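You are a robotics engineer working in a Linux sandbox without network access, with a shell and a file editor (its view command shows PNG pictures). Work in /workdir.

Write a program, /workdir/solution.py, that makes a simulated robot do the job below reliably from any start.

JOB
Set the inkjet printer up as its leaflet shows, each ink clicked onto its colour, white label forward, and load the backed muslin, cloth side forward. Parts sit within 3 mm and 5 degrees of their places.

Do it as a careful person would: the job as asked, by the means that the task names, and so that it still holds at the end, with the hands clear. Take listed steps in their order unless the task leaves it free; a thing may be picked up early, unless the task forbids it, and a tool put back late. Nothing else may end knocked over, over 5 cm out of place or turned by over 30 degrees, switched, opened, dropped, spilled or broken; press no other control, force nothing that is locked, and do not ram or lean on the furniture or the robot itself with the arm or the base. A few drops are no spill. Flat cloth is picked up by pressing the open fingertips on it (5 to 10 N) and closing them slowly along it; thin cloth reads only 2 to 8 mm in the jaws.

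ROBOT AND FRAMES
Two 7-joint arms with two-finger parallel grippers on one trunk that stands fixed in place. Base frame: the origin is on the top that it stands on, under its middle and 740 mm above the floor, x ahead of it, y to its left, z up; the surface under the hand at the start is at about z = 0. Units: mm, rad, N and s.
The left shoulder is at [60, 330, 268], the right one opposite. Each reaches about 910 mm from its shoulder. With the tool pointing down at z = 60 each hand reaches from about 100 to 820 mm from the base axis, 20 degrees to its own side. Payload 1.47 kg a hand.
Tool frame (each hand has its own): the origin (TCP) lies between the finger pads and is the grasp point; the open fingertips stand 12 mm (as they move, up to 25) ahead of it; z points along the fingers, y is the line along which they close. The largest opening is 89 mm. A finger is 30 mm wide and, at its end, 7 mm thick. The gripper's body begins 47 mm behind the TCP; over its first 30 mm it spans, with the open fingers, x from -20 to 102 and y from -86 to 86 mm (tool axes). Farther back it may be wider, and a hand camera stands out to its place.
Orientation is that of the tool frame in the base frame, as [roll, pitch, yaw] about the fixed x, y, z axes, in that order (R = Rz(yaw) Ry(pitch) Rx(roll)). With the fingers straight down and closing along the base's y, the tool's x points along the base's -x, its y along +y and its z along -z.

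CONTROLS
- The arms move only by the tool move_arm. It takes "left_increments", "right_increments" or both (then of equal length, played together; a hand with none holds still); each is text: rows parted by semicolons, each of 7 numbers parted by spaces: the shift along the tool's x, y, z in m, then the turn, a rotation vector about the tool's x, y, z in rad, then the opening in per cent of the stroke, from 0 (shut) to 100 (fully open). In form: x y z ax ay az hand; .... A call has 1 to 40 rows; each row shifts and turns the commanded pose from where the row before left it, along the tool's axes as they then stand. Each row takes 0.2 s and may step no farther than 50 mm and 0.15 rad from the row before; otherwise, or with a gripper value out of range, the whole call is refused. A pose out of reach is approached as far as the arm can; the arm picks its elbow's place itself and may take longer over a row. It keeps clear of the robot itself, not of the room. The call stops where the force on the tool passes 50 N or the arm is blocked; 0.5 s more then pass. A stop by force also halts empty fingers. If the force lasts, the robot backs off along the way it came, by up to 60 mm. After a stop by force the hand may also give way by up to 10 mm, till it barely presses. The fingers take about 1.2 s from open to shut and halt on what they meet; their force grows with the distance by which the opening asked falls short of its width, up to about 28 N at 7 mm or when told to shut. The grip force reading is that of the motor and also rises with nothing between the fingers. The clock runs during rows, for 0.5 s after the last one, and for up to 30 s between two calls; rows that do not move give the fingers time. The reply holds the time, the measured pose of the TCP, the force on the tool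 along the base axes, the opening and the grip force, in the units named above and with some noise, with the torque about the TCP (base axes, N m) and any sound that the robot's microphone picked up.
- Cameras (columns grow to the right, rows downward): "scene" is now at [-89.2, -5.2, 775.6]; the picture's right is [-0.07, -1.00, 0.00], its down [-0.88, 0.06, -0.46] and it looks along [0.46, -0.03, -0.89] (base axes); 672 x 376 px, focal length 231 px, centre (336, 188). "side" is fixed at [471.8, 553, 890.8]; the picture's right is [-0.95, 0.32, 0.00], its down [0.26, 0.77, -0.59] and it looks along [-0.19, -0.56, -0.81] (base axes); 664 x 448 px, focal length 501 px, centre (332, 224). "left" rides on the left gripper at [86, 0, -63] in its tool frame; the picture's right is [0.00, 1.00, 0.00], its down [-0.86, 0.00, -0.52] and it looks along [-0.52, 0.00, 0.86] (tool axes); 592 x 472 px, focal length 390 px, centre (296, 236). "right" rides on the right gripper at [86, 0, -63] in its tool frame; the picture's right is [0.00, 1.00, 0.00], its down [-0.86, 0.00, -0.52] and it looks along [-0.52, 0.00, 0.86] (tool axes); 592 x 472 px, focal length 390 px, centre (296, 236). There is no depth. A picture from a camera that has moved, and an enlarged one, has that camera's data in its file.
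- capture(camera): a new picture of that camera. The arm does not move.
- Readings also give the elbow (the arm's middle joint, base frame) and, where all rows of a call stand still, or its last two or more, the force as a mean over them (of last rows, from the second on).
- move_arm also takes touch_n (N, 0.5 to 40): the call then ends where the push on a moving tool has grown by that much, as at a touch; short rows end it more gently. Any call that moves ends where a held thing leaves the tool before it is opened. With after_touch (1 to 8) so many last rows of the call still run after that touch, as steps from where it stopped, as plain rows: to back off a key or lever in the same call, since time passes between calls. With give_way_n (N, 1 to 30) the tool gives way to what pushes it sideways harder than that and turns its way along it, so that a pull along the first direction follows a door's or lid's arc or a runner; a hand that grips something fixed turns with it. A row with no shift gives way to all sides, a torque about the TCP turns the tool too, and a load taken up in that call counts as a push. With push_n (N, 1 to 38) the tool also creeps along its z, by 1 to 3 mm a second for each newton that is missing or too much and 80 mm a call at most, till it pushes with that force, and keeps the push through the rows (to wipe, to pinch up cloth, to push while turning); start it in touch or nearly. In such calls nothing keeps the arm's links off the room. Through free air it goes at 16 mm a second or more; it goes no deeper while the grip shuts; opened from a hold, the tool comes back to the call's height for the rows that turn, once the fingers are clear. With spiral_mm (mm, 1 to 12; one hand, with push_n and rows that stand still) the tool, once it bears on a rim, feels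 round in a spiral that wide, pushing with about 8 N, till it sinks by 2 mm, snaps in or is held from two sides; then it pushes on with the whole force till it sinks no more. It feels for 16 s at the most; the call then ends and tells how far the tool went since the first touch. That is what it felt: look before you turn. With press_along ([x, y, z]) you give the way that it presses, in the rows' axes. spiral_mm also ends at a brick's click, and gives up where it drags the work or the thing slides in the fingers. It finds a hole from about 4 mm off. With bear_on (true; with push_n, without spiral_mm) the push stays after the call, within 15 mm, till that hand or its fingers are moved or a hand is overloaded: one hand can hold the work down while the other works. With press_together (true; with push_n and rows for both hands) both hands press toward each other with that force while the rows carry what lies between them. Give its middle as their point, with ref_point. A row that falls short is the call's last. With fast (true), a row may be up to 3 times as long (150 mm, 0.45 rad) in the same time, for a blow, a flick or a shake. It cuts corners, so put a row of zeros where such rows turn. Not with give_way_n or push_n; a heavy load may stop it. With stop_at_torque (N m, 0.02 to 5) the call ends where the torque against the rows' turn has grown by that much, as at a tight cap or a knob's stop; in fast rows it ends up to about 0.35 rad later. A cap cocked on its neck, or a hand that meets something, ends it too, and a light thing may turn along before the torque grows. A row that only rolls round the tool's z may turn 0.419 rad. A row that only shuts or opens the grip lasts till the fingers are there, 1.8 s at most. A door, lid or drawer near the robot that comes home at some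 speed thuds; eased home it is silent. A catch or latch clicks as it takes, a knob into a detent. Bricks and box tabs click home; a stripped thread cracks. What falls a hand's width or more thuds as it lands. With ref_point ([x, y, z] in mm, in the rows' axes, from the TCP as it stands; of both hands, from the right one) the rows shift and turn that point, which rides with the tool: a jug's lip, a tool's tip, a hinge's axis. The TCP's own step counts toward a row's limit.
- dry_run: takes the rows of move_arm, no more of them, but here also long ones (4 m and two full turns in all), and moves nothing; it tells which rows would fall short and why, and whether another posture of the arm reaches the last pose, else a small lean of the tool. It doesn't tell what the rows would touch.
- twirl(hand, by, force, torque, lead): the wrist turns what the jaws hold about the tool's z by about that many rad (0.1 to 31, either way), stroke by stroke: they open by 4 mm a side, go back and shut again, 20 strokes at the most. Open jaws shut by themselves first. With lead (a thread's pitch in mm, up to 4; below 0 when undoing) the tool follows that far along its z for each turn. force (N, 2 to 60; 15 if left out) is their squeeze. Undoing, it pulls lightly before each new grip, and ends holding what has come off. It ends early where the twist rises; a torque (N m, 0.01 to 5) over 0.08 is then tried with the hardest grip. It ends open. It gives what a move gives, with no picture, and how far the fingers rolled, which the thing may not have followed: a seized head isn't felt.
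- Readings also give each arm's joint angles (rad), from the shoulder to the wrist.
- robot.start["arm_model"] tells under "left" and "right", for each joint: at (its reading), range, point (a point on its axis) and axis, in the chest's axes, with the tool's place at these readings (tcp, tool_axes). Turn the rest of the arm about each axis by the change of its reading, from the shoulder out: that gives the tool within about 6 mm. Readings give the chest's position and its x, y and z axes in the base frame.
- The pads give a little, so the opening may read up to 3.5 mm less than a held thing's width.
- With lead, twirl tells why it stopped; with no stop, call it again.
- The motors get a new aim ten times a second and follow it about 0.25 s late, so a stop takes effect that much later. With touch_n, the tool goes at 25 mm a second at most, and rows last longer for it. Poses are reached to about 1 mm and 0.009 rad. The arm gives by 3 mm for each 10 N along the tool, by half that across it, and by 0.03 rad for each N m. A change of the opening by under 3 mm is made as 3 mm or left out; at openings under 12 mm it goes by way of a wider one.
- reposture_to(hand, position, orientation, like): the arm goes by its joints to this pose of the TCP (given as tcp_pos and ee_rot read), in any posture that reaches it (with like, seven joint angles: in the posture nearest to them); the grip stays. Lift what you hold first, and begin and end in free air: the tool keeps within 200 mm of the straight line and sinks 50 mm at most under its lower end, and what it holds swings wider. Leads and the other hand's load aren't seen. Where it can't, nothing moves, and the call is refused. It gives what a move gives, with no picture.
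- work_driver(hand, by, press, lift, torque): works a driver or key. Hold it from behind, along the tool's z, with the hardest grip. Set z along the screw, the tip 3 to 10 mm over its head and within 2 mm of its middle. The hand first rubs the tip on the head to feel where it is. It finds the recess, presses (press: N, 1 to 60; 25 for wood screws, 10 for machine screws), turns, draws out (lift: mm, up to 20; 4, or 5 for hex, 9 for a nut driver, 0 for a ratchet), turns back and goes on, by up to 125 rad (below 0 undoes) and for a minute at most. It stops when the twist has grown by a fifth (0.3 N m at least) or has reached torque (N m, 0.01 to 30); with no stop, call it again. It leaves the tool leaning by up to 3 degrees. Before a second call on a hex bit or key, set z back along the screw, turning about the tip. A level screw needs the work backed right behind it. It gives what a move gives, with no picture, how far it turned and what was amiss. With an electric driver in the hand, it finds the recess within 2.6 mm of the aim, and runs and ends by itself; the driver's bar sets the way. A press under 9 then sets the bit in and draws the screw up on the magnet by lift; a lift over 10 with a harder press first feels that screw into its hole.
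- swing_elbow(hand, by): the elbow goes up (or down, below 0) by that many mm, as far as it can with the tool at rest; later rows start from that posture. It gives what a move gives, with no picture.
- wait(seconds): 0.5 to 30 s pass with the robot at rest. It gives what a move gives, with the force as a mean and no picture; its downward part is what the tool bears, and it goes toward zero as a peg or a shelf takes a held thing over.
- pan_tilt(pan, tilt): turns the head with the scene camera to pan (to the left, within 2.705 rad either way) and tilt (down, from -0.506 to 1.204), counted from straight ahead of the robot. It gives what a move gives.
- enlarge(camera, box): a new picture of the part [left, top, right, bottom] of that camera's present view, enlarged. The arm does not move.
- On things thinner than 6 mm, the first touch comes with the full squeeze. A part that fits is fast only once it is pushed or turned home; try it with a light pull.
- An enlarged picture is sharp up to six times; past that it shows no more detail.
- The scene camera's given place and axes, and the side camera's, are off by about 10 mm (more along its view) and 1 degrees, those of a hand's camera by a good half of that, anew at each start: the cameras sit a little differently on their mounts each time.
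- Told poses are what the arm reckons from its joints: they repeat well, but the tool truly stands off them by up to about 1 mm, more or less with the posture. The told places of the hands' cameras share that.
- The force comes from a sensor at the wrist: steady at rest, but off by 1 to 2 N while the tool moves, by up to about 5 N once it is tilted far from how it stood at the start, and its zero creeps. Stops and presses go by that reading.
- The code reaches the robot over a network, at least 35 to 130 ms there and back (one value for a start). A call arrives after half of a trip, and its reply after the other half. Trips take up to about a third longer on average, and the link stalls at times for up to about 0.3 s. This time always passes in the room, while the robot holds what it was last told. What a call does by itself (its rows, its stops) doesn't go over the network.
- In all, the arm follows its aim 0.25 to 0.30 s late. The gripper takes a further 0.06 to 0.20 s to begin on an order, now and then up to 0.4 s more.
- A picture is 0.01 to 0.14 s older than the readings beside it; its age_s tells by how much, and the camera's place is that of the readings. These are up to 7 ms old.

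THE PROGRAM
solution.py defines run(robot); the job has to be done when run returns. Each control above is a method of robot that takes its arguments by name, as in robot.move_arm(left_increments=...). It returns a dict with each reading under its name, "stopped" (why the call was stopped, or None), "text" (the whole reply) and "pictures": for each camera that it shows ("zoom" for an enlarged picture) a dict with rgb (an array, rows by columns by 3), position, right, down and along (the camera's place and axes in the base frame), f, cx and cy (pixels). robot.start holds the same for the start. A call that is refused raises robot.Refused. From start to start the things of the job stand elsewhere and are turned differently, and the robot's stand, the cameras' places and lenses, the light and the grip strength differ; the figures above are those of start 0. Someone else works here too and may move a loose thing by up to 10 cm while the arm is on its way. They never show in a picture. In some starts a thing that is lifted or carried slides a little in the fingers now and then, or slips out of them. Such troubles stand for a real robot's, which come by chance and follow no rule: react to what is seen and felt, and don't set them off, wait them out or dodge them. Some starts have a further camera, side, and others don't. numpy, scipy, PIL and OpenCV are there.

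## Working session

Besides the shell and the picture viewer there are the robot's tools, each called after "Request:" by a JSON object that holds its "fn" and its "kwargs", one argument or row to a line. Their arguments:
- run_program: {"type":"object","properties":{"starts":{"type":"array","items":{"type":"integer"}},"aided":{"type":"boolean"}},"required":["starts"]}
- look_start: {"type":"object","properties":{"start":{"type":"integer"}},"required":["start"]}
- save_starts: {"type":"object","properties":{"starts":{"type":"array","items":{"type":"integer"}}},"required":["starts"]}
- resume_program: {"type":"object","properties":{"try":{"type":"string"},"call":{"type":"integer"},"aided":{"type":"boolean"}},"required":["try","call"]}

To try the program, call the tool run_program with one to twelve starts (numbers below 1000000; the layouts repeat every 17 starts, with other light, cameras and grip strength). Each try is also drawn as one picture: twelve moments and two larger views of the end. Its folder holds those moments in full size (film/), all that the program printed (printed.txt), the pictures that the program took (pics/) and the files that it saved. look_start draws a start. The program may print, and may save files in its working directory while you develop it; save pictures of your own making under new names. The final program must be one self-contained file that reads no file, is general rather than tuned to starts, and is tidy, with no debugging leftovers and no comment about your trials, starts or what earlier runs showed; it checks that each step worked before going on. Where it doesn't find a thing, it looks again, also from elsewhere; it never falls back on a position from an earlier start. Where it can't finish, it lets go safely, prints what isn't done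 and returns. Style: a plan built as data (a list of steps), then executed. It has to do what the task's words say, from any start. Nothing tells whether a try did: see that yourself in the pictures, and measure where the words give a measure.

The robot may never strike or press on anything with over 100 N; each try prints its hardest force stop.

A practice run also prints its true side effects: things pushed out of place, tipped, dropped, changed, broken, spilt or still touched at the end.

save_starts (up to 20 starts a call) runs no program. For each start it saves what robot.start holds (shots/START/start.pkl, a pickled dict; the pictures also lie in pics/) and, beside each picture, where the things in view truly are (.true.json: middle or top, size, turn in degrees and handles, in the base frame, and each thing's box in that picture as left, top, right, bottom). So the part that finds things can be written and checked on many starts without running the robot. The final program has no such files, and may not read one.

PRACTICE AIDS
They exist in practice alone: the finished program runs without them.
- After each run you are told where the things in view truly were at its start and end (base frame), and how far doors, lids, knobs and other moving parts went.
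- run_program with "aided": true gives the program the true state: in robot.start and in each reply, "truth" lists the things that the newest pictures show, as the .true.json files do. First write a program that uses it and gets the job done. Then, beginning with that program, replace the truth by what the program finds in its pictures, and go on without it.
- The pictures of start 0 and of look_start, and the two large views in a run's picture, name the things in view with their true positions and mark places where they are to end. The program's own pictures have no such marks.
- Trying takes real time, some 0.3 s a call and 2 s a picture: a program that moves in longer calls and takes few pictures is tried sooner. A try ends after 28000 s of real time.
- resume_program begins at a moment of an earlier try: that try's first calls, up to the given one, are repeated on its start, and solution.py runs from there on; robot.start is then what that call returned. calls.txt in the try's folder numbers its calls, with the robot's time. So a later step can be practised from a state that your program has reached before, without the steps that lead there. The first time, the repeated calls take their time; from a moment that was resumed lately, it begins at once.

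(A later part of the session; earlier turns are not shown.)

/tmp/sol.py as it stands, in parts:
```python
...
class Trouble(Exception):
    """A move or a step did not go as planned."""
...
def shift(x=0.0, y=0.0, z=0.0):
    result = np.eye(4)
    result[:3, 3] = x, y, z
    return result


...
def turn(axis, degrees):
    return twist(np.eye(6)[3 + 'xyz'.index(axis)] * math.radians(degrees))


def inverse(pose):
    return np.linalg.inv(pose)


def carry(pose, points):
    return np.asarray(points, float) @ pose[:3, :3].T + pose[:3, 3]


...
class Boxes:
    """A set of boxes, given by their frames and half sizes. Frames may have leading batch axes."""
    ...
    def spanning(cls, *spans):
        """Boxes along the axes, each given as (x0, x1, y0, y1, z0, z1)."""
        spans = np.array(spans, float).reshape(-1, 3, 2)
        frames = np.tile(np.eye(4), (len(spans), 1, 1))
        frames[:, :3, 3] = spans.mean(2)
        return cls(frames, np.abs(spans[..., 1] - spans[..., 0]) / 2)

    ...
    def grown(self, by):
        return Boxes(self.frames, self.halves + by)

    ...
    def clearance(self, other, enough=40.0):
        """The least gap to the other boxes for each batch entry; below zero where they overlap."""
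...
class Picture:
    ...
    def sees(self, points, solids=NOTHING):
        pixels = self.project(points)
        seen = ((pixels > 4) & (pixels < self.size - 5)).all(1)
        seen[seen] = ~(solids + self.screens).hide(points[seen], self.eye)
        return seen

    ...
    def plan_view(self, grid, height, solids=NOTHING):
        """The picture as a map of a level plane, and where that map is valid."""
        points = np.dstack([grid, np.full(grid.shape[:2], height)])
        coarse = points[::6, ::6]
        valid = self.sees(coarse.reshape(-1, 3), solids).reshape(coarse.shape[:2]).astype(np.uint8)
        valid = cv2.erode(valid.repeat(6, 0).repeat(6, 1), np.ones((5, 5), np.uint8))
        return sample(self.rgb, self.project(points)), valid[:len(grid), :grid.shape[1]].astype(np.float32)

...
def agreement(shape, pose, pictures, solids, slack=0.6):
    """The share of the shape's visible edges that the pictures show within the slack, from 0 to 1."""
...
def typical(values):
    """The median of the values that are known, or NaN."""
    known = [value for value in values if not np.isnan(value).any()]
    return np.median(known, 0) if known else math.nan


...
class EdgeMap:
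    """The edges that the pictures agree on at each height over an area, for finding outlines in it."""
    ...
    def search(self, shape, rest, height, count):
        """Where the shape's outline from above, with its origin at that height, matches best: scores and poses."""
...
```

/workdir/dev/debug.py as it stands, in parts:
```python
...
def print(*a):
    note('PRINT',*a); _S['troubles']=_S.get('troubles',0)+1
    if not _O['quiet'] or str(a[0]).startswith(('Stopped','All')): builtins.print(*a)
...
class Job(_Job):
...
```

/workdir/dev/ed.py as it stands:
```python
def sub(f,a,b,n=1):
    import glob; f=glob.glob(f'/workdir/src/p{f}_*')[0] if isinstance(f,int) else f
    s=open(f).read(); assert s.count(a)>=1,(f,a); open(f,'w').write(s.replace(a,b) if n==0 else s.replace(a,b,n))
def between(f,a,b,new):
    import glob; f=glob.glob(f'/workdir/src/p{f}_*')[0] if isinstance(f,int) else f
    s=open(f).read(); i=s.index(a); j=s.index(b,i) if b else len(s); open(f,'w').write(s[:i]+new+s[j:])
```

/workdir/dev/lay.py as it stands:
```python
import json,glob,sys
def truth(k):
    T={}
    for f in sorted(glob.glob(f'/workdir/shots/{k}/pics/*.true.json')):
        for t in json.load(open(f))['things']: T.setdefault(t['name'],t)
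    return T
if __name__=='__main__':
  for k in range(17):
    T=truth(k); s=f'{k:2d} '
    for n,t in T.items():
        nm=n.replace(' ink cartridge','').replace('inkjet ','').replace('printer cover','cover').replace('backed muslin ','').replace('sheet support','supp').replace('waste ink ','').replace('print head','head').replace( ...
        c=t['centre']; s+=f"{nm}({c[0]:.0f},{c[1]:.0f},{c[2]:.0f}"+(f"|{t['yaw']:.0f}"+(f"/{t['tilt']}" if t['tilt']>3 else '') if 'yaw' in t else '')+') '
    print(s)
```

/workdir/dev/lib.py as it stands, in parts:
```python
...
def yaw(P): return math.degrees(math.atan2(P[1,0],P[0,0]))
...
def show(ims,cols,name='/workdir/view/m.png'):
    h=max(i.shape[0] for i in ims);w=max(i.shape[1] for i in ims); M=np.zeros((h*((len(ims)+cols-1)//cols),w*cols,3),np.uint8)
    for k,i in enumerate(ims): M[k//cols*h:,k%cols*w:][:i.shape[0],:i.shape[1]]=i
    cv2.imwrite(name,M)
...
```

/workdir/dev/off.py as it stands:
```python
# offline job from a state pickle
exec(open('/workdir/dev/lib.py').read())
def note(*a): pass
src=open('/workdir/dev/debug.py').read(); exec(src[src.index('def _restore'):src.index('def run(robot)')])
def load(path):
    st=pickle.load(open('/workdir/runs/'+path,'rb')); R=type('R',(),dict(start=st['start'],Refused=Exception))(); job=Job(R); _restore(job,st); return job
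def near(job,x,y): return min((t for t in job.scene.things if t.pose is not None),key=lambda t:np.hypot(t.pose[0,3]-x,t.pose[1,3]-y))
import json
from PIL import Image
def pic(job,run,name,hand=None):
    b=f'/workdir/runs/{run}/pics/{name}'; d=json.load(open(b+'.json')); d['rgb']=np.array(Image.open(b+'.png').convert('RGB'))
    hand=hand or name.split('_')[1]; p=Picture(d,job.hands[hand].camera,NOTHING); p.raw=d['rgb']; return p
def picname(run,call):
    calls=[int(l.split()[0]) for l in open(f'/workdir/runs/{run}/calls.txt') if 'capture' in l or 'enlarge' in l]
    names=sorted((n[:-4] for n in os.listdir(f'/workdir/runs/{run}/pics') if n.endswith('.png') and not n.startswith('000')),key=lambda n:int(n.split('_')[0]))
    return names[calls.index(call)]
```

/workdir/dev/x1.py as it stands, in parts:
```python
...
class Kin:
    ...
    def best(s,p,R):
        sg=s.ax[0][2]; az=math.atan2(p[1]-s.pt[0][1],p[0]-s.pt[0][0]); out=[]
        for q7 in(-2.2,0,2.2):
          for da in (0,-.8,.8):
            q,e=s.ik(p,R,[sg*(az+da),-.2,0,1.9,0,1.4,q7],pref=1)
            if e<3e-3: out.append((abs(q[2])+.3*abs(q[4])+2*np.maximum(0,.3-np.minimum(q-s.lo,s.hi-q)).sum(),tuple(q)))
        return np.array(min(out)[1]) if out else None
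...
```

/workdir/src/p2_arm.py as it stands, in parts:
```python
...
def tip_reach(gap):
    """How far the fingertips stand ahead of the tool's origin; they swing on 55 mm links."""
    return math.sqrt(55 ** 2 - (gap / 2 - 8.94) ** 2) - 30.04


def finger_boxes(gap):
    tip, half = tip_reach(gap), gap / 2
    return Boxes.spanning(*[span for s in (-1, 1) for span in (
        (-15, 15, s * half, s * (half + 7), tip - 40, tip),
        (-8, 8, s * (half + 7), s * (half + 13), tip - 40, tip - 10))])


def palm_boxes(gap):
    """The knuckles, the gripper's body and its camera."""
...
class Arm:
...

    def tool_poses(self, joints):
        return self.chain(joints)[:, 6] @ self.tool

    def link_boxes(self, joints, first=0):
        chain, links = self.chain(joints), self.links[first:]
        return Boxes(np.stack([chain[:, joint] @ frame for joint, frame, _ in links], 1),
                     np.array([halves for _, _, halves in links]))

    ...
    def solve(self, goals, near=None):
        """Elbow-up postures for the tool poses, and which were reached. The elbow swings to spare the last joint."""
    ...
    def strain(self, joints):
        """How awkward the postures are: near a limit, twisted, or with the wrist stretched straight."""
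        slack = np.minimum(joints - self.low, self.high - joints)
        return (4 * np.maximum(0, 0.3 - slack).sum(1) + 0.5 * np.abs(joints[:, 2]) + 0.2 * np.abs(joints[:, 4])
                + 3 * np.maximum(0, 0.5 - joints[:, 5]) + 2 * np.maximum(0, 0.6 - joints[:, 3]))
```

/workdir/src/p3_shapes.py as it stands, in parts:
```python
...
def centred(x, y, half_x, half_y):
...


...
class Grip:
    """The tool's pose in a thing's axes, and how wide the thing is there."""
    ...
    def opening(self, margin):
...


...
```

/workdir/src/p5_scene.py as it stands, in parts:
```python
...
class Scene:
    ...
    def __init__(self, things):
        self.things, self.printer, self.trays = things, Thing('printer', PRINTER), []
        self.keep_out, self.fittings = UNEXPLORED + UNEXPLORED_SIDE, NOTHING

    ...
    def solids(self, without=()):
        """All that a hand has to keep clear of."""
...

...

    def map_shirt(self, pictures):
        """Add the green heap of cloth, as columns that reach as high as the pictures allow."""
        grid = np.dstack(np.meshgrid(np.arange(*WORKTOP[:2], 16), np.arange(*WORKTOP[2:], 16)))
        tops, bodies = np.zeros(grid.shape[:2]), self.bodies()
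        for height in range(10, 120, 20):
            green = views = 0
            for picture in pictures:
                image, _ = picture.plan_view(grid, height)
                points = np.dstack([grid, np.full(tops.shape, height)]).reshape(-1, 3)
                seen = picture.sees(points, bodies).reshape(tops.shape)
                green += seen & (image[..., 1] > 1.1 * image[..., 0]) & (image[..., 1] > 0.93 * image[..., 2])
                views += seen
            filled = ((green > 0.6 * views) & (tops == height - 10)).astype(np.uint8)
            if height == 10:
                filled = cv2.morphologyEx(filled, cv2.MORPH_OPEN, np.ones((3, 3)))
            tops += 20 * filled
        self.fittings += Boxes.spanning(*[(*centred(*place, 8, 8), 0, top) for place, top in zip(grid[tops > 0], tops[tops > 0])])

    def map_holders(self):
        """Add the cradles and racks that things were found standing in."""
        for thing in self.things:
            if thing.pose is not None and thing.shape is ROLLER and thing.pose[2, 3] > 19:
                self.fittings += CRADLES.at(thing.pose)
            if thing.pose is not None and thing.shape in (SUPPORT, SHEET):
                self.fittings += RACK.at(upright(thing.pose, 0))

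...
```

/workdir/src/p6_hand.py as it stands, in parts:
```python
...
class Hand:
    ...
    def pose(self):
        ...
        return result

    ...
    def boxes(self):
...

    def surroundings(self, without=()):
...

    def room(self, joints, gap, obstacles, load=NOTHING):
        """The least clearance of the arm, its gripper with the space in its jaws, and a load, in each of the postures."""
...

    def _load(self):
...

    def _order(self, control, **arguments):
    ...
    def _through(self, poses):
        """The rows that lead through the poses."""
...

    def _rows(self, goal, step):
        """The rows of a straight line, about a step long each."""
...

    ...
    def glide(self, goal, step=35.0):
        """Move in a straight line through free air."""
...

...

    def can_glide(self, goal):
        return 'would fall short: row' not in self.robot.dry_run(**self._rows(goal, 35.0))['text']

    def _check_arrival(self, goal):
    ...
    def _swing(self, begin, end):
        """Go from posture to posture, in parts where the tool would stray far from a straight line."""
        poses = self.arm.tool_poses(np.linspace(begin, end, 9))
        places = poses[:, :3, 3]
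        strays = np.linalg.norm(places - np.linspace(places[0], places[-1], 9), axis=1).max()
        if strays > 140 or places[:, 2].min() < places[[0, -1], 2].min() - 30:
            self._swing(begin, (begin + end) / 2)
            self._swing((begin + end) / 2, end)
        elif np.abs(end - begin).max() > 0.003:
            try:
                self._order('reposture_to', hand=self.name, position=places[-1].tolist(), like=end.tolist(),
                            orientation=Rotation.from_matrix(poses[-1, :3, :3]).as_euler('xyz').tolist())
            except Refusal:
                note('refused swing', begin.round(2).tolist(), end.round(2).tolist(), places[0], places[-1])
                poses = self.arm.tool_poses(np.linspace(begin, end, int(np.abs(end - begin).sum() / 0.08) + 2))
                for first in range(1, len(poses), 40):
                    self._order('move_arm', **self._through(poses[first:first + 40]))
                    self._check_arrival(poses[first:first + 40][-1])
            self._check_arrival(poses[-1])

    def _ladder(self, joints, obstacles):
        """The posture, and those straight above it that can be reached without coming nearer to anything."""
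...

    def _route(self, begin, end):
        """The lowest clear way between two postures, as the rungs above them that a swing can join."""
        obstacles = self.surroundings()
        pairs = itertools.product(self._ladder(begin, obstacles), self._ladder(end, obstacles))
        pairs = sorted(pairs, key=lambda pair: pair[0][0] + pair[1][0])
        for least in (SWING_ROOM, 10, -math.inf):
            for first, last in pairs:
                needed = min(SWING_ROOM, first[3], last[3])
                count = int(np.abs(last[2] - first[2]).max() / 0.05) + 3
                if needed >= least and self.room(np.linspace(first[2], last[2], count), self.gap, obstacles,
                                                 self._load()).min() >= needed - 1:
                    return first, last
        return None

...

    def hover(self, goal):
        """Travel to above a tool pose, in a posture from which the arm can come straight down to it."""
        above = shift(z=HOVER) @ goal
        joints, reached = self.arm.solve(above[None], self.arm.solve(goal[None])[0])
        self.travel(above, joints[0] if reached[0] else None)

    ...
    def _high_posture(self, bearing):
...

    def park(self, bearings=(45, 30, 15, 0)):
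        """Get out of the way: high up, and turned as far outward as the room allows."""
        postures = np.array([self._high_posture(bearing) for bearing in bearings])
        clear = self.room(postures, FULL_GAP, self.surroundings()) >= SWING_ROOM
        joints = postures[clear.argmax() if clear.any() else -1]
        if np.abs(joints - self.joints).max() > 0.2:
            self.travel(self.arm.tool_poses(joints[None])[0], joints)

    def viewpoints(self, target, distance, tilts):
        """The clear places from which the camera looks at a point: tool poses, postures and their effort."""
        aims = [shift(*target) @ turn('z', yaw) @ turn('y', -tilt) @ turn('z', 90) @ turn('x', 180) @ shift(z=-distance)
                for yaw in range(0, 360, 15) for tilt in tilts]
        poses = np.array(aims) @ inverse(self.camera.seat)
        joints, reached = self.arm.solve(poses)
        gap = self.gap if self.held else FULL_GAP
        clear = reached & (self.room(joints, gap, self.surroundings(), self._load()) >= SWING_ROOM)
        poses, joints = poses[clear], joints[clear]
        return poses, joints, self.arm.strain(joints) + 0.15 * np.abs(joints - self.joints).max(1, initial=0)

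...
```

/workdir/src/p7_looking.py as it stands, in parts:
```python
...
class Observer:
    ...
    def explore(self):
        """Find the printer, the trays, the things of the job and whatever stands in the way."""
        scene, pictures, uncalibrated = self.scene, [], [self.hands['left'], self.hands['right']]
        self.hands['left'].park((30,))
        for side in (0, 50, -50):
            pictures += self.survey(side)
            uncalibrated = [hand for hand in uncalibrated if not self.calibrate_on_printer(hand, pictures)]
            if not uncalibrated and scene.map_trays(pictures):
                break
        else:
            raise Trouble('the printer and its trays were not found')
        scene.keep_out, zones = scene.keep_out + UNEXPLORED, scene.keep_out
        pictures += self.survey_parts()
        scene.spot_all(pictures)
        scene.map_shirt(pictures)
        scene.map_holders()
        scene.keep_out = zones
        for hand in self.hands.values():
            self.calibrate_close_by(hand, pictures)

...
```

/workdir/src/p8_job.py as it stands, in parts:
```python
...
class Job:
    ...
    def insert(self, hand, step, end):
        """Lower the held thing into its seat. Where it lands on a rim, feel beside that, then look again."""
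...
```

```bash
cd /workdir && python3 - <<'E'
import sys,pickle; sys.path.insert(0,'dev')
from lay import truth
for k in range(17):
    T=truth(k); f=lambda n:[round(v) for v in T[n]['centre'][:2]] if n in T else None
    print(k,'printer',f('inkjet printer'),round(T['inkjet printer']['yaw']),'roller',f('feed roller'),'supp',f('sheet support'),'shirt',f('green t-shirt'),[n for n in T if 'leaf' in n or 'tank' in n], [f(n) for n in T if 'leaf' in n])
E
```

```text
0 printer [305, -24] 2 roller [436, -333] supp [445, 261] shirt [326, -612] [] []
1 printer [280, 166] -90 roller [444, -126] supp [440, 470] shirt [326, -412] ['printer leaflet', 'ink tank board'] [[615, -152]]
2 printer [321, -27] -85 roller [440, -330] supp [445, 269] shirt [326, -612] ['printer leaflet', 'ink tank board'] [[607, -331]]
3 printer [298, 161] -91 roller [440, -130] supp [440, 470] shirt None ['printer leaflet', 'ink tank board'] [[599, -85]]
4 printer [338, -40] -88 roller [440, -330] supp [441, 270] shirt None ['ink tank board', 'printer leaflet'] [[590, -351]]
5 printer [307, 48] -14 roller [440, -230] supp [438, 352] shirt [326, -512] ['ink tank board', 'printer leaflet'] [[609, -188]]
6 printer [257, -179] -85 roller [390, -480] supp [390, 120] shirt [276, -762] [] []
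7 printer [311, 148] -174 roller [460, -130] supp [446, 475] shirt None ['printer leaflet', 'ink tank board'] [[609, -150]]
8 printer [269, 112] -89 roller [390, -180] supp [390, 420] shirt None ['printer leaflet', 'ink tank board'] [[548, -186]]
9 printer [322, 155] 11 roller [440, -130] supp [448, 432] shirt None ['ink tank board', 'printer leaflet'] [[603, -161]]
10 printer [267, 31] 165 roller [393, -270] supp [390, 320] shirt None ['ink tank board', 'printer leaflet'] [[554, -311]]
11 printer [225, 28] -93 roller [390, -280] supp [390, 320] shirt None ['printer leaflet', 'ink tank board'] [[559, -251]]
12 printer [292, -23] -93 roller [440, -330] supp [440, 270] shirt [326, -612] ['ink tank board', 'printer leaflet'] [[613, -366]]
13 printer [285, -74] -86 roller [440, -380] supp [440, 220] shirt [326, -662] ['printer leaflet'] [[592, -349]]
14 printer [269, -14] 159 roller [443, -325] supp [440, 270] shirt [326, -612] ['printer leaflet', 'ink tank board'] [[620, -349]]
15 printer [291, -38] -92 roller [390, -330] supp [390, 270] shirt [276, -612] ['printer leaflet'] [[559, -313]]
16 printer [341, -30] -84 roller [440, -330] supp [440, 270] shirt [326, -612] ['ink tank board', 'printer leaflet'] [[618, -331]]
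```

View /workdir/shots/28/pics/000_scene.png

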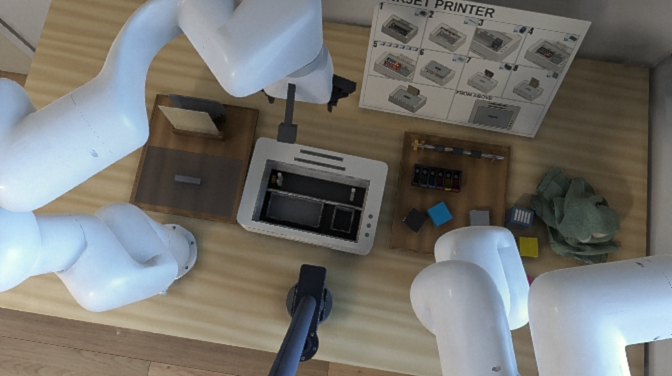

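```bash
cd /workdir && cat > /tmp/e1.py <<'E'
exec(open('/workdir/dev/ed.py').read())
between(6,"    def _route(self, begin, end):","    def hover(self, goal):",'''    def _route(self, begin, end, wanted):
        """The lowest way between two postures that leaves the wanted room, as the rungs above them that a swing can join."""
        obstacles = self.surroundings()
        pairs = itertools.product(self._ladder(begin, obstacles), self._ladder(end, obstacles))
        pairs = sorted(pairs, key=lambda pair: (sum(min(pair[0][3], pair[1][3]) < least for least in (SWING_ROOM, 10)),
                                                pair[0][0] + pair[1][0]))
        for first, last in pairs:
            postures = np.linspace(first[2], last[2], int(np.abs(last[2] - first[2]).max() / 0.05) + 3)
            if self.room(postures, self.gap, obstacles, self._load()).min() >= min(wanted, first[3], last[3]) - 1:
                return first, last
        return None

    def _way(self, joints):
        """The legs of a clear way to a posture, by high postures if need be: each a route and the posture that it ends in."""
        here, there = (self._high_posture(self.arm.outward(posture)) for posture in (self.joints, joints))
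        ahead = self._high_posture(0)
        for wanted, detour in itertools.product((SWING_ROOM, 10), ([], [ahead], [here], [there], [here, there], [here, ahead])):
            stops = [self.joints, *detour, joints]
            routes = list(itertools.takewhile(bool, (self._route(*leg, wanted) for leg in zip(stops, stops[1:]))))
            if len(routes) > len(detour):
                return zip(routes, stops[1:])
        raise Trouble(f'the {self.name} hand has no clear way')

    def travel(self, goal, joints=None):
        """Carry the hand to a pose, clear of all that is known."""
        if joints is None:
            (joints,), (reached,) = self.arm.solve(goal[None])
            if not reached:
                raise Trouble(f'the {self.name} hand cannot reach there')
        for (first, last), stop in self._way(joints):
            if first[0]:
                self.glide(first[1])
            self._swing(self.joints, last[2])
            self._order('wait', seconds=0.5)
            if last[0]:
                self.glide(self.arm.tool_poses(stop[None])[0])

''')
between(6,"    def park(self","    def viewpoints(",'''    def park(self, bearings=(45, 30, 15, 0)):
        """Get out of the way if that can be done: high up, and turned as far outward as the room allows."""
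        postures = np.array([self._high_posture(bearing) for bearing in bearings])
        clear = self.room(postures, FULL_GAP, self.surroundings()) >= SWING_ROOM
        for joints in (*postures[clear], postures[-1]):
            with contextlib.suppress(Trouble):
                if np.abs(joints - self.joints).max() > 0.2:
                    self.travel(self.arm.tool_poses(joints[None])[0], joints)
                return

''')
sub(2,"    def tool_poses(self, joints):",'''    def outward(self, joints):
        """By how many degrees a posture is turned away from the other arm."""
        return math.degrees(joints[0]) * self.axes[0, 2] * np.sign(self.foot[1])

    def tool_poses(self, joints):''')
sub(2,'''"""How awkward the postures are: near a limit, twisted, or with the wrist stretched straight."""''','''"""How awkward the postures are: near a limit, twisted, leaning far back, or with a joint stretched straight."""''')
sub(2,"2 * np.maximum(0, 0.6 - joints[:, 3]))","2 * np.maximum(0, 0.6 - joints[:, 3]) + 4 * np.maximum(0, -1.25 - joints[:, 1]))")
sub(6,'''    def can_glide(self, goal):
        return 'would fall short: row' not in self.robot.dry_run(**self._rows(goal, 35.0))['text']
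''','''    def can_follow(self, rows):
        return 'would fall short: row' not in self.robot.dry_run(**rows)['text']

    def can_glide(self, goal):
        return self.can_follow(self._rows(goal, 35.0))

    def can_reach(self, goal):
        """Whether the robot itself knows a posture for a pose."""
        return 'no clear posture reaches the last pose' not in self.robot.dry_run(**self._through([goal]))['text']
''')
sub(6,'''                poses = self.arm.tool_poses(np.linspace(begin, end, int(np.abs(end - begin).sum() / 0.08) + 2))
''','''                if not self.can_follow(self._through(poses[1:])):
                    raise
                poses = self.arm.tool_poses(np.linspace(begin, end, int(np.abs(end - begin).sum() / 0.08) + 2))
''')
sub(7,"        self.hands['left'].park((30,))\n","""        for _ in range(20):
            if self.hands['right'].boxes().clearance(scene.keep_out) < SWING_ROOM:
                scene.keep_out = UNEXPLORED + UNEXPLORED_SIDE.at(shift(y=-20 * _))
        self.hands['left'].park((30,))
""")
E
python3 /tmp/e1.py; python3 - <<'E'
exec(open('/workdir/dev/ed.py').read())
between(7,"        for _ in range(20):\n            if self.hands['right'].boxes()","        self.hands['left'].park((30,))","""        sides = (UNEXPLORED_SIDE.at(shift(y=-farther)) for farther in range(0, 400, 20))
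        scene.keep_out += next((side for side in sides if self.hands['right'].boxes().clearance(side) > SWING_ROOM), NOTHING)
""")
sub(5,"self.keep_out, self.fittings = UNEXPLORED + UNEXPLORED_SIDE, NOTHING","self.keep_out, self.fittings = UNEXPLORED, NOTHING")
E
cat > dev/t_park.py <<'E'
exec(open('/workdir/dev/off.py').read())
for k in [*range(17),23,28]:
    start=pickle.load(open(f'/workdir/shots/{k}/start.pkl','rb')); job=Job(type('R',(),dict(start=start,Refused=Exception))()); sc=job.scene; R=job.hands['right']; L=job.hands['left']
    f=next(f for f in range(0,400,20) if R.boxes().clearance(UNEXPLORED_SIDE.at(shift(y=-f)))>SWING_ROOM); sc.keep_out+=UNEXPLORED_SIDE.at(shift(y=-f))
    out=f'{k} far {f} '
    for h,bs in ((L,(30,)),(R,(45,30,15,0))):
        P=np.array([h._high_posture(b) for b in bs]); c=h.room(P,FULL_GAP,h.surroundings())>=SWING_ROOM; j=P[c.argmax()]; t0=time.time()
        try: w=list(h._way(j)); out+=f'{h.name} b{bs[c.argmax()]} legs {len(w)} room0 {h.room(h.joints[None],89,h.surroundings())[0]:.0f} out {h.arm.outward(h.joints):.0f} {time.time()-t0:.1f}s | '
        except Trouble as e: out+=str(e)
        P=h.arm.tool_poses(j[None])[0]; h.reading=dict(h.reading,**{h.name+'_joint angles':j,h.name+'_tcp_pos':P[:3,3],h.name+'_ee_rot':Rotation.from_matrix(P[:3,:3]).as_euler('xyz')})
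    print(out)
E
python3 dev/t_park.py
```

```text
0 far 320 left b30 legs 1 room0 40 out -37 0.0s | right b45 legs 1 room0 38 out 81 0.0s | 
1 far 0 left b30 legs 1 room0 40 out -63 0.0s | right b15 legs 1 room0 40 out -53 0.0s | 
2 far 0 left b30 legs 1 room0 40 out -28 0.0s | right b15 legs 1 room0 40 out 65 0.0s | 
3 far 0 left b30 legs 1 room0 40 out -64 0.0s | right b15 legs 1 room0 40 out -38 0.0s | 
4 far 40 left b30 legs 1 room0 40 out -28 0.0s | right b30 legs 1 room0 38 out -60 0.0s | 
5 far 40 left b30 legs 1 room0 40 out -40 0.0s | right b30 legs 1 room0 30 out -73 0.0s | 
6 far 260 left b30 legs 1 room0 40 out -31 0.0s | right b45 legs 2 room0 39 out 88 0.1s | 
7 far 0 left b30 legs 1 room0 40 out -52 0.0s | right b15 legs 1 room0 40 out -8 0.0s | 
8 far 0 left b30 legs 1 room0 40 out -38 0.0s | right b15 legs 1 room0 40 out -50 0.0s | 
9 far 0 left b30 legs 1 room0 31 out -76 0.0s | right b15 legs 1 room0 40 out -54 0.0s | 
10 far 20 left b30 legs 1 room0 40 out -40 0.0s | right b30 legs 1 room0 32 out -65 0.0s | 
11 far 20 left b30 legs 1 room0 40 out -25 0.0s | right b30 legs 1 room0 33 out -61 0.0s | 
12 far 100 left b30 legs 1 room0 -6 out -15 0.0s | right b45 legs 1 room0 29 out -76 0.0s | 
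13 far 260 left b30 legs 1 room0 30 out -37 0.0s | right b45 legs 2 room0 37 out 79 0.1s | 
14 far 80 left b30 legs 1 room0 40 out -20 0.0s | right b30 legs 1 room0 40 out 72 0.0s | 
15 far 260 left b30 legs 1 room0 40 out -30 0.0s | right b45 legs 2 room0 37 out 81 0.1s | 
16 far 0 left b30 legs 1 room0 40 out -38 0.0s | right b15 legs 1 room0 40 out 53 0.0s | 
23 far 260 left b30 legs 1 room0 40 out -45 0.0s | right b45 legs 2 room0 38 out 89 0.1s | 
28 far 200 left b30 legs 1 room0 40 out -42 0.0s | right b45 legs 1 room0 29 out 69 0.0s | 
```

```bash
cd /workdir && python3 - <<'E'
exec(open('/workdir/dev/ed.py').read())
between(7,"        sides = (UNEXPLORED_SIDE.at(","        for side in (0, 50, -50):","""        self.hands['left'].park((30,))
        self.hands['right'].draw_in()
        scene.keep_out += UNEXPLORED_SIDE
""")
between(2,"    def outward(self, joints):","    def tool_poses(self, joints):",'''    def outward(self, joints):
        """By how many degrees a posture holds the tool away from the other arm's side."""
        x, y, _ = self.tool_poses(joints[None])[0, :3, 3] - self.foot
        return math.degrees(math.atan2(y * np.sign(self.foot[1]), x))

''')
sub(6,"    def viewpoints(",'''    def draw_in(self):
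        """Park without coming any farther out to the side than the hand already is."""
        self.park((max(self.arm.outward(self.joints), 15),))
        self.park((15,))

    def viewpoints(''')
E
cat > /tmp/t.py <<'E'
exec(open('/workdir/dev/off.py').read())
job=load('027_start29/state849.pkl'); t=near(job,79,-435); R=job.hands['right']
for o in job.loose: print(o.name,None if o.pose is None else (o.pose[:3,3],o.pose[2,:3],yaw(o.pose)))
print(t.pose)
import collections
def why(hand,tools,grips,margin,obstacles):
    C=collections.Counter(); best=[]
    for T,g in zip(tools,grips):
        if T[2,2]>-0.4: C['steep']+=1; continue
        gr=finger_boxes(g.opening(margin))+finger_boxes(g.width)+palm_boxes(g.opening(margin))
        poses=np.array([shift(z=z) for z in (0,4,16,30,50,70)])@T
        if gr.at(poses).clearance(obstacles).min()<1.2: C['room']+=1; continue
        low,r=hand.arm.solve(poses[:1]); high,f=hand.arm.solve(poses[-1:],low)
        if not r[0]: C['ik']+=1; continue
        if not f[0]: C['ik2']+=1; continue
        s1=22-gr.at(poses).clearance(hand.arm.column+TRUNK).min()
        J=np.r_[low,high]; s2=24-hand.arm.link_boxes(J).clearance(obstacles).min(); s3=38-hand.arm.link_boxes(J).clearance(TRUNK).min(); s4=24-hand.arm.link_boxes(J,2).clearance(hand.arm.column).min()
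        best.append((round(max(s1,s2,s3,s4)),[round(s) for s in (s1,s2,s3,s4)],g.width,T[:3,2].round(2),low[0].round(2)))
    print(C); [print(b) for b in sorted(best,key=lambda b:b[0])[:8]]
ob=job.scene.solids([t])+R.other.arm.column
why(R,[t.pose@g.pose for g in t.shape.grips],t.shape.grips,APPROACH,ob)
top = shift(*t.pose[:2, 3], carry(t.pose, t.shape.corners)[:, 2].max() + 3)
grips = [Grip(inverse(t.pose) @ top @ turn('z', y) @ turn('y', 180 + lean) @ shift(15 * np.sign(lean), 0, -tip_reach(0)), 0) for y in range(0, 360, 15) for lean in (-45, -30, -15, 0, 15, 30)]
why(R,[t.pose@g.pose for g in grips],grips,APPROACH,ob)
E
python3 /tmp/t.py
```

```text
ink cartridge (array([  80.13, -436.09,    7.  ]), array([ 1.,  0., -0.]), -5.775363250431795)
cover (array([277.3 , 268.79,  15.5 ]), array([ 0., -0.,  1.]), -90.00853328146796)
sheet support (array([440.48, 269.22,  58.5 ]), array([-0.,  0.,  1.]), -89.89579361647472)
muslin sheet (array([394.06, 269.52,  80.16]), array([-0.  , -0.02,  1.  ]), -89.67043639758707)
[[   0.     -0.19   -0.98   80.13]
 [  -0.      0.98   -0.19 -436.09]
 [   1.      0.     -0.      7.  ]
 [   0.      0.      0.      1.  ]]
Counter({'steep': 110, 'room': 36})
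Counter({'room': 143, 'ik': 1})
```

```bash
cd /workdir && cat >> /tmp/t.py <<'E'
sc=job.scene
d=np.hypot(*(sc.fittings.frames[:,:2,3]-t.pose[:2,3]).T); k=np.argsort(d)[:6]; print(np.c_[sc.fittings.frames[k,:3,3],sc.fittings.halves[k]])
print([tr.pose[:3,3] for tr in sc.trays]); print(np.c_[sc.keep_out.frames[:,:3,3],sc.keep_out.halves])
for o in sc.things: print(o.name,o.pose[:3,3])
E
python3 /tmp/t.py | tail -26
```

```text
 [   0.      0.      0.      1.  ]]
Counter({'steep': 110, 'room': 36})
Counter({'room': 143, 'ik': 1})
[[ 104. -456.   40.    8.    8.   40.]
 [  88. -472.   10.    8.    8.   10.]
 [  72. -472.   50.    8.    8.   50.]
 [ 120. -440.   10.    8.    8.   10.]
 [ 104. -472.   50.    8.    8.   50.]
 [  56. -472.   60.    8.    8.   60.]]
[array([335.79, 269.22,   0.  ]), array([ 337.5 , -331.52,    0.  ])]
[[  525.   -1030.76   450.     375.     269.24   450.  ]
 [  200.   -1010.76   125.     700.     289.24   125.  ]
 [  200.   -1075.76   450.     700.     224.24   450.  ]
 [  639.11  -331.52    88.56   100.     280.     160.  ]]
feed roller [314.59 -25.51  66.  ]
waste pad [253.38 -94.8   56.  ]
print head [257.6   12.56  48.  ]
ink cartridge [  80.13 -436.09    7.  ]
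ink cartridge [258.83  39.53  62.  ]
ink cartridge [255.58 -33.13  62.  ]
ink cartridge [257.75  21.57  62.  ]
ink cartridge [256.78 -14.89  62.  ]
ink cartridge [259.83  56.68  62.  ]
cover [277.3  268.79  15.5 ]
sheet support [440.48 269.22  58.5 ]
muslin sheet [394.06 269.52  80.16]
```

```bash
cd /workdir && cat > /tmp/t.py <<'E'
exec(open('/workdir/dev/off.py').read())
import glob
ims=[]
for k in (20,27,29,30,31,32,33):
    f=sorted(glob.glob(f'/workdir/runs/027_start{k}/state*.pkl'),key=lambda s:int(s.split('state')[-1][:-4]))[0]
    job=load(f.split('runs/')[1]); F=job.scene.fittings; im=np.full((320,380,3),255,np.uint8)
    P=lambda x,y:(int((-y)/2.5+20),int((600-x)/2))
    for fr,h in zip(F.frames,F.halves):
        if h[0]==8: cv2.rectangle(im,P(fr[0,3]-8,fr[1,3]-8),P(fr[0,3]+8,fr[1,3]+8),(0,int(255-h[2]*3.5),0),-1)
    cv2.circle(im,P(60,-330),30,(0,0,0),1); cv2.putText(im,str(k),(5,15),0,0.5,(0,0,0))
    for t in job.scene.things:
        if t.pose is not None: cv2.circle(im,P(*t.pose[:2,3]),4,(0,0,255),-1)
    cv2.rectangle(im,(0,0),(379,319),(0,0,0)); ims.append(im)
show(ims,4)
E
python3 /tmp/t.py
```

```text
(no output)
```

View /workdir/view/m.png

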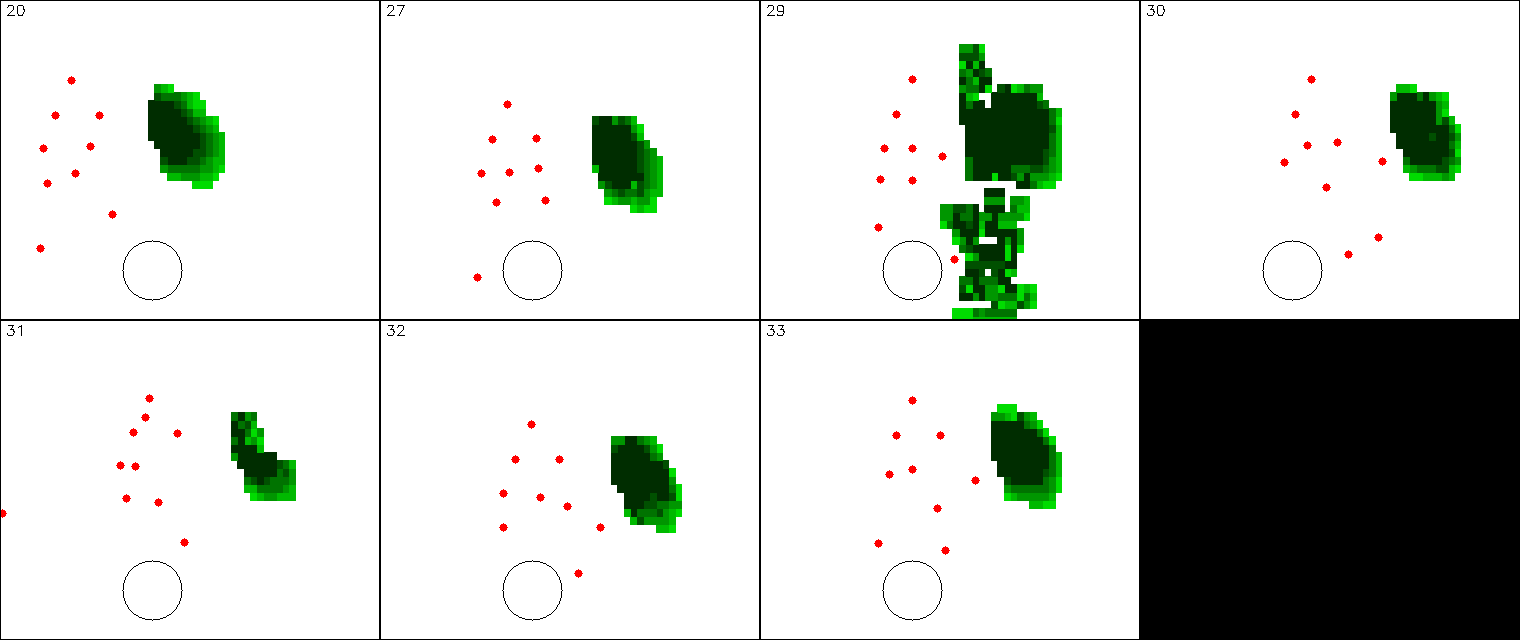

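```bash
cd /workdir && cat > /tmp/t.py <<'E'
exec(open('/workdir/dev/off.py').read())
ims=[]
for k in (20,27,29,30,31,32,33,23):
    d=f'/workdir/runs/027_start{k}/pics/'; names=sorted((n for n in os.listdir(d) if n.endswith('right.png') and not n.startswith('000')),key=lambda n:int(n.split('_')[0]))
    print(k,names[:14])
    ims.append(cv2.resize(cv2.imread(d+names[9 if len(names)>9 else -1]),None,fx=.6,fy=.6,interpolation=cv2.INTER_AREA))
show(ims,4)
E
python3 /tmp/t.py | head -2
```

```text
20 ['026_right.png', '030_right.png', '033_right.png', '037_right.png', '062_right.png', '066_right.png', '069_right.png', '073_right.png', '077_right.png', '080_right.png', '084_right.png', '087_right.png', '091_right.png', '094_right.png']
27 ['026_right.png', '030_right.png', '033_right.png', '037_right.png', '060_right.png', '064_right.png', '067_right.png', '071_right.png', '075_right.png', '078_right.png', '084_right.png', '089_right.png', '093_right.png', '096_right.png']
```

View /workdir/view/m.png

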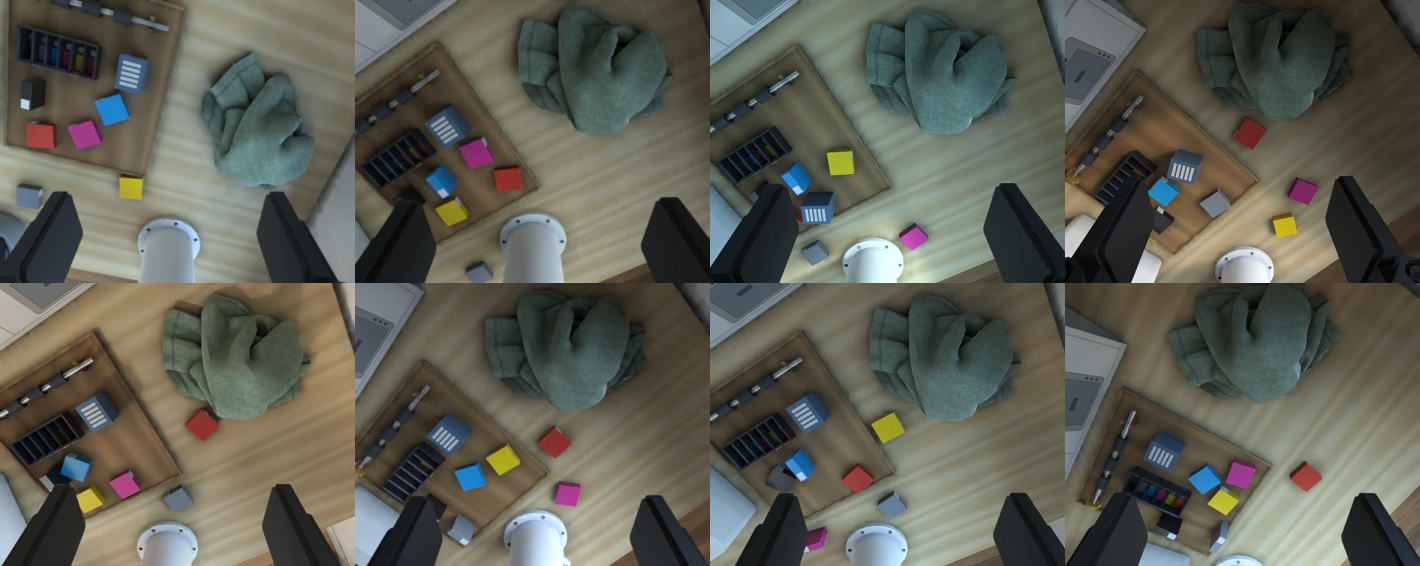

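```bash
cd /workdir && cat >> dev/off.py <<'E'
def first_state(run): return sorted(glob.glob(f'/workdir/runs/{run}/state*.pkl'),key=lambda s:int(s.split('state')[-1][:-4]))[0].split('runs/')[1]
def survey_pics(job,run,upto=None):
    d=f'/workdir/runs/{run}/pics/'; names=sorted((n[:-4] for n in os.listdir(d) if n.endswith('t.png') and not n.startswith('000')),key=lambda n:int(n.split('_')[0]))
    calls=[int(l.split()[0]) for l in open(f'/workdir/runs/{run}/calls.txt') if 'capture' in l]
    upto=upto or int(next(l for l in open(f'/workdir/runs/{run}/log.txt') if 'spotted' in l).split()[0]); out=[]
    for n,c in zip(names,calls):
        if c<=upto:
            p=pic(job,run,n); h=job.hands[n.split('_')[1]]; palm=palm_boxes(FULL_GAP)
            p.screens=(finger_boxes(FULL_GAP).grown(.8)+Boxes(palm.frames[:-1],palm.halves[:-1])).at(p.told@inverse(h.camera.seat))+h.arm.column+h.other.arm.column; p.name=n; out.append(p)
    return out
E
python3 - <<'E'
exec(open('/workdir/dev/ed.py').read())
between(5,"    def map_shirt(self, pictures):","    def map_holders(self):",'''    def map_shirt(self, pictures):
        """Add the heap of cloth, which is greener than the worktop, as columns that reach as high as the pictures allow."""
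        grid = np.dstack(np.meshgrid(np.arange(*WORKTOP[:2], 12), np.arange(*WORKTOP[2:], 12)))
        tops, bodies, worktop = np.zeros(grid.shape[:2]), self.bodies(), {}
        for height in range(10, 120, 20):
            green = views = 0
            for picture in pictures:
                hues = np.log(picture.plan_view(grid, height)[0] + 4) @ np.array([[-1, 1, 0], [0, 1, -1]]).T
                seen = picture.sees(np.dstack([grid, np.full(tops.shape, height)]).reshape(-1, 3), bodies).reshape(tops.shape)
                hues -= worktop.setdefault(picture, typical(list(hues[seen])))
                green += seen & (hues[..., 0] > 0.15) & (hues[..., 1] > -0.45)
                views += seen
            filled = ((green > 0.6 * views) & (tops == height - 10)).astype(np.uint8)
            if height == 10:
                _, heaps, sizes, _ = cv2.connectedComponentsWithStats(cv2.morphologyEx(filled, cv2.MORPH_OPEN, np.ones((4, 4))))
                filled = (heaps > 0) & (sizes[heaps, cv2.CC_STAT_AREA] > 50)
            tops += 20 * filled
        self.fittings += Boxes.spanning(*[(*centred(*place, 6, 6), 0, top) for place, top in zip(grid[tops > 0], tops[tops > 0])])

''')
E
cat > dev/t_shirt.py <<'E'
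exec(open('/workdir/dev/off.py').read())
ims=[]
for run in sys.argv[1:]:
    job=load(first_state(run)); sc=job.scene; pics=survey_pics(job,run); sc.fittings=NOTHING; t0=time.time(); sc.map_shirt(pics); F=sc.fittings
    x,y=min((t.pose[:2,3] for t in sc.trays),key=lambda p:p[1]); grid=np.dstack(np.meshgrid(np.arange(x+180,x-340,-2.),np.arange(y+120,y-460,-2.),indexing='ij'))
    p=pics[-3]; im=p.plan_view(grid,15)[0][...,::-1].astype(np.uint8).copy()
    P=lambda a,b:(int((y+120-b)/2),int((x+180-a)/2))
    for fr,h in zip(F.frames,F.halves): cv2.circle(im,P(fr[0,3],fr[1,3]),1,(0,int(255-h[2]*4),255),-1)
    cv2.putText(im,run,(5,15),0,0.5,(255,255,255)); ims.append(im); print(run,len(pics),len(F.halves),(2*F.halves[:,2]).max(),f'{time.time()-t0:.1f}s')
show(ims,4)
E
python3 dev/t_shirt.py 027_start{20,27,29,30,31,32,33}
```

```text
027_start20 20 188 120.0 3.1s
027_start27 20 180 120.0 2.5s
027_start29 20 186 120.0 2.4s
027_start30 20 186 120.0 2.5s
027_start31 20 181 120.0 2.4s
027_start32 20 142 120.0 2.5s
027_start33 20 174 120.0 2.4s
```

View /workdir/view/m.png

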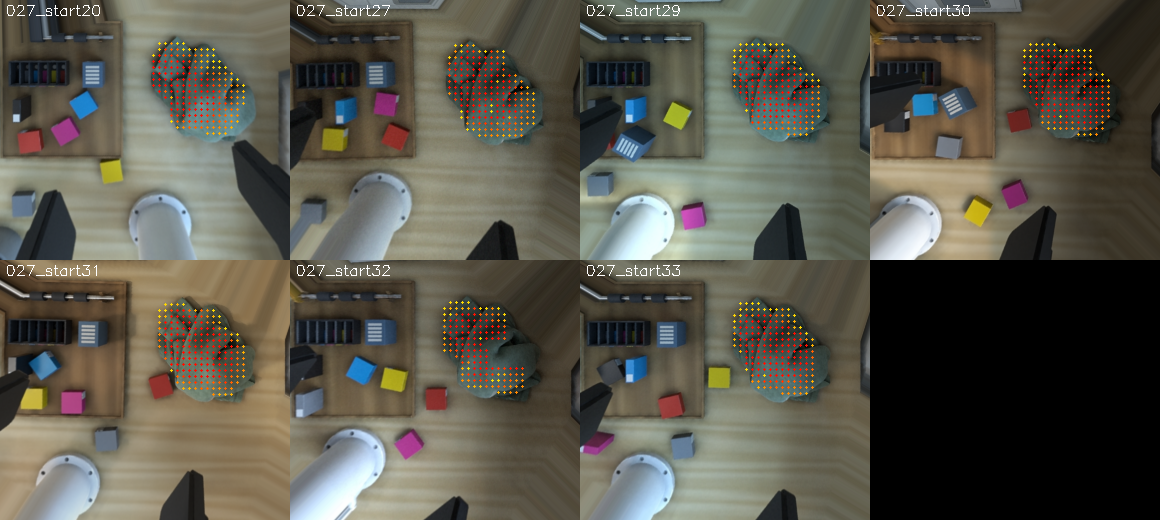

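```bash
cd /workdir && python3 - <<'E'
import sys; sys.path.insert(0,'dev')
from lay import truth
print(truth(28)['green t-shirt'])
E
cat > dev/t_tray.py <<'E'
exec(open('/workdir/dev/off.py').read())
for run in sys.argv[1:]:
    job=load(first_state(run)); sc=job.scene; pics=survey_pics(job,run)[:-4]
    for t in sc.things: t.pose=None
    bodies=sc.bodies(); found=[]
    guesses = EdgeMap(pics, WORKTOP, 3.0, bodies).search(TRAY, np.eye(4), 0, 7)
    out=run+' '
    for s,guess in guesses:
        f=[]
        for m in TRAY.mistakes:
            pose = fit(TRAY, guess @ m, pics, bodies, (8, 8, 0.1, 1e-4, 1e-4, 0.1), reaches=(3, 2, 1.5)); f.append((agreement(TRAY, pose, pics, bodies, 1.0),pose))
        a,pose=max(f,key=lambda p:p[0]); out+=f'({pose[0,3]:.0f},{pose[1,3]:.0f},{yaw(pose):.0f}) {s:.2f}/{a:.2f}  '
    print(out,flush=True)
E
export OMP_NUM_THREADS=1 OPENBLAS_NUM_THREADS=1; (python3 dev/t_tray.py 027_start{20,27,29,31} > /tmp/a.txt 2>&1 & python3 dev/t_tray.py 027_start{30,32,33} > /tmp/b.txt 2>&1; wait); cat /tmp/a.txt /tmp/b.txt
```

```text
{'name': 'green t-shirt', 'centre': [276.0, -562.0, 32.0], 'corners': [[176.0, -633.0, 4.0], [225.0, -663.0, 4.0], [393.0, -515.0, 8.0], [320.0, -463.0, 2.0]], 'top_z': 111.0, 'own_corners': [[280.0, -641.0, 1.0], [272.0, -569.0, 1.0], [374.0, -513.0, 1.0], [199.0, -617.0, 1.0]], 'lies_open': 0.2, 'neck': [298.0, -478.0, 5.0]}
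027_start20 (334,470,90) 0.82/0.64  (334,-129,90) 0.82/0.61  (321,-113,1) 0.78/0.48  (364,-125,93) 0.68/0.37  (380,-113,2) 0.67/0.28  (269,-113,179) 0.66/0.33  (261,-128,91) 0.64/0.30  
027_start27 (287,-273,91) 0.84/0.68  (285,320,90) 0.80/0.68  (322,-269,90) 0.70/0.40  (210,-269,90) 0.64/0.36  (366,-269,90) 0.63/0.32  (342,318,93) 0.59/0.30  (286,-206,91) 0.59/0.37  
027_start29 (336,-331,90) 0.83/0.77  (337,267,89) 0.81/0.56  (321,-314,0) 0.76/0.53  (380,-331,88) 0.70/0.36  (256,-332,90) 0.62/0.43  (322,-374,179) 0.62/0.38  (299,274,88) 0.62/0.30  
027_start31 (338,266,88) 0.85/0.49  (337,-320,87) 0.81/0.57  (381,-322,87) 0.69/0.37  (281,272,86) 0.65/0.31  (303,274,88) 0.64/0.34  (265,-322,86) 0.61/0.32  (401,271,88) 0.60/0.31  
027_start30 (337,219,89) 0.81/0.62  (342,-380,90) 0.80/0.68  (310,-380,90) 0.70/0.52  (320,-397,179) 0.68/0.51  (266,-380,90) 0.64/0.44  (378,-397,1) 0.64/0.41  (277,219,86) 0.63/0.29  
027_start32 (287,-331,90) 0.81/0.53  (286,276,90) 0.80/0.56  (272,-344,179) 0.67/0.41  (321,-331,90) 0.66/0.39  (273,-391,179) 0.62/0.35  (290,-376,93) 0.61/0.38  (330,-374,179) 0.60/0.26  
027_start33 (334,267,89) 0.82/0.54  (330,-331,88) 0.81/0.53  (319,-315,179) 0.75/0.51  (385,-331,88) 0.69/0.34  (403,-316,0) 0.66/0.31  (334,-301,91) 0.65/0.44  (322,-373,2) 0.62/0.35  
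```

```bash
cd /workdir && ls runs/027_start31 | grep -v "^o[0-9]\|^state"; ls runs/027_start31/film; cat runs/027_start31/printed.txt | cut -c1-300 | head; sed -n '/^17[4-5][0-9] /p' runs/027_start31/moves.txt | cut -c1-200
```

```text
calls.txt
film
film.png
log.txt
moves.txt
pics
printed.txt
solution.py
00_0s.png
01_57s.png
02_196s.png
03_306s.png
04_484s.png
05_740s.png
06_1130s.png
07_1406s.png
08_1731s.png
09_2131s.png
10_2913s.png
11_3342s.png
Stopped: the red ink could not be put in its seat
1742 repo l [420.8 249.1 157.7] -> [421.0, 248.6, 157.6] [-3.142, 0.26, -1.045] F[1.5, -0.4, -0.4] gap88.6 q[ 0.21 -0.09 0.11 2.34 -0.18 1.1 -0.63]
1745 repo l [346.7 335.4 170.1] -> [346.4, 335.3, 169.6] [3.138, 0.049, 2.618] F[-0.2, -0.3, -0.2] gap88.6 q[-0.08 -0.62 0.04 2.78 0.06 0.95 2.54]
1748 repo l [355.5 326. 161.5] -> [355.2, 326.2, 160.9] [3.14, 0.047, 2.353] F[-0.5, -0.2, 0.0] gap88.6 q[-0.01 -0.56 0. 2.76 0.04 0.91 2.32]
1751 repo l [449.3 257. 149.2] -> [449.4, 256.4, 149.0] [-3.14, 0.26, -0.524] F[-0.4, -0.3, -0.4] gap88.6 q[ 0.23 0.05 -0. 2.19 -0.08 1.15 -0.25]
1754 repo l [349.5 231.3 149.2] -> [349.0, 230.1, 151.2] [3.138, 0.258, -2.101] F[0.1, -2.0, 4.6] gap88.9 q[ 0.49 -0.47 0. 2.74 -0.33 0.9 -1.4 ]
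1757 repo l [255.2 -8.1 207.9] -> [254.2, -9.3, 208.1] [3.138, 0.052, -2.618] F[-0.4, -0.5, -0.3] gap88.6 q[ 1.04 -0.24 0.03 2.35 -0.05 1.03 -1.52]
```

```bash
cd /workdir && python3 - <<'E'
import cv2,glob,numpy as np
f=sorted(glob.glob('/workdir/runs/027_start31/film/*'))
ims=[cv2.imread(f[k]) for k in (0,9,10,11)]; print(ims[0].shape)
ims=[cv2.resize(i,(600,int(600*i.shape[0]/i.shape[1])),interpolation=cv2.INTER_AREA) for i in ims]
cv2.imwrite('view/m.png',np.vstack([np.hstack(ims[:2]),np.hstack(ims[2:])]))
E
awk '$1>1540' runs/027_start31/moves.txt | grep " l " | sed 's/.*^//' | awk '{print}' | python3 -c "
import sys,re
for l in sys.stdin:
    F=eval(re.search(r'F(\[.*?\])',l).group(1))
    if max(map(abs,F))>2: print(l[:150].strip())
" | head
```

```text
(400, 640, 3)
1754 repo l [349.5 231.3 149.2] -> [349.0, 230.1, 151.2] [3.138, 0.258, -2.101] F[0.1, -2.0, 4.6] gap88.9 q[ 0.49 -0.47 0. 2.74 -0.33 0.9 -1.4 ]
```

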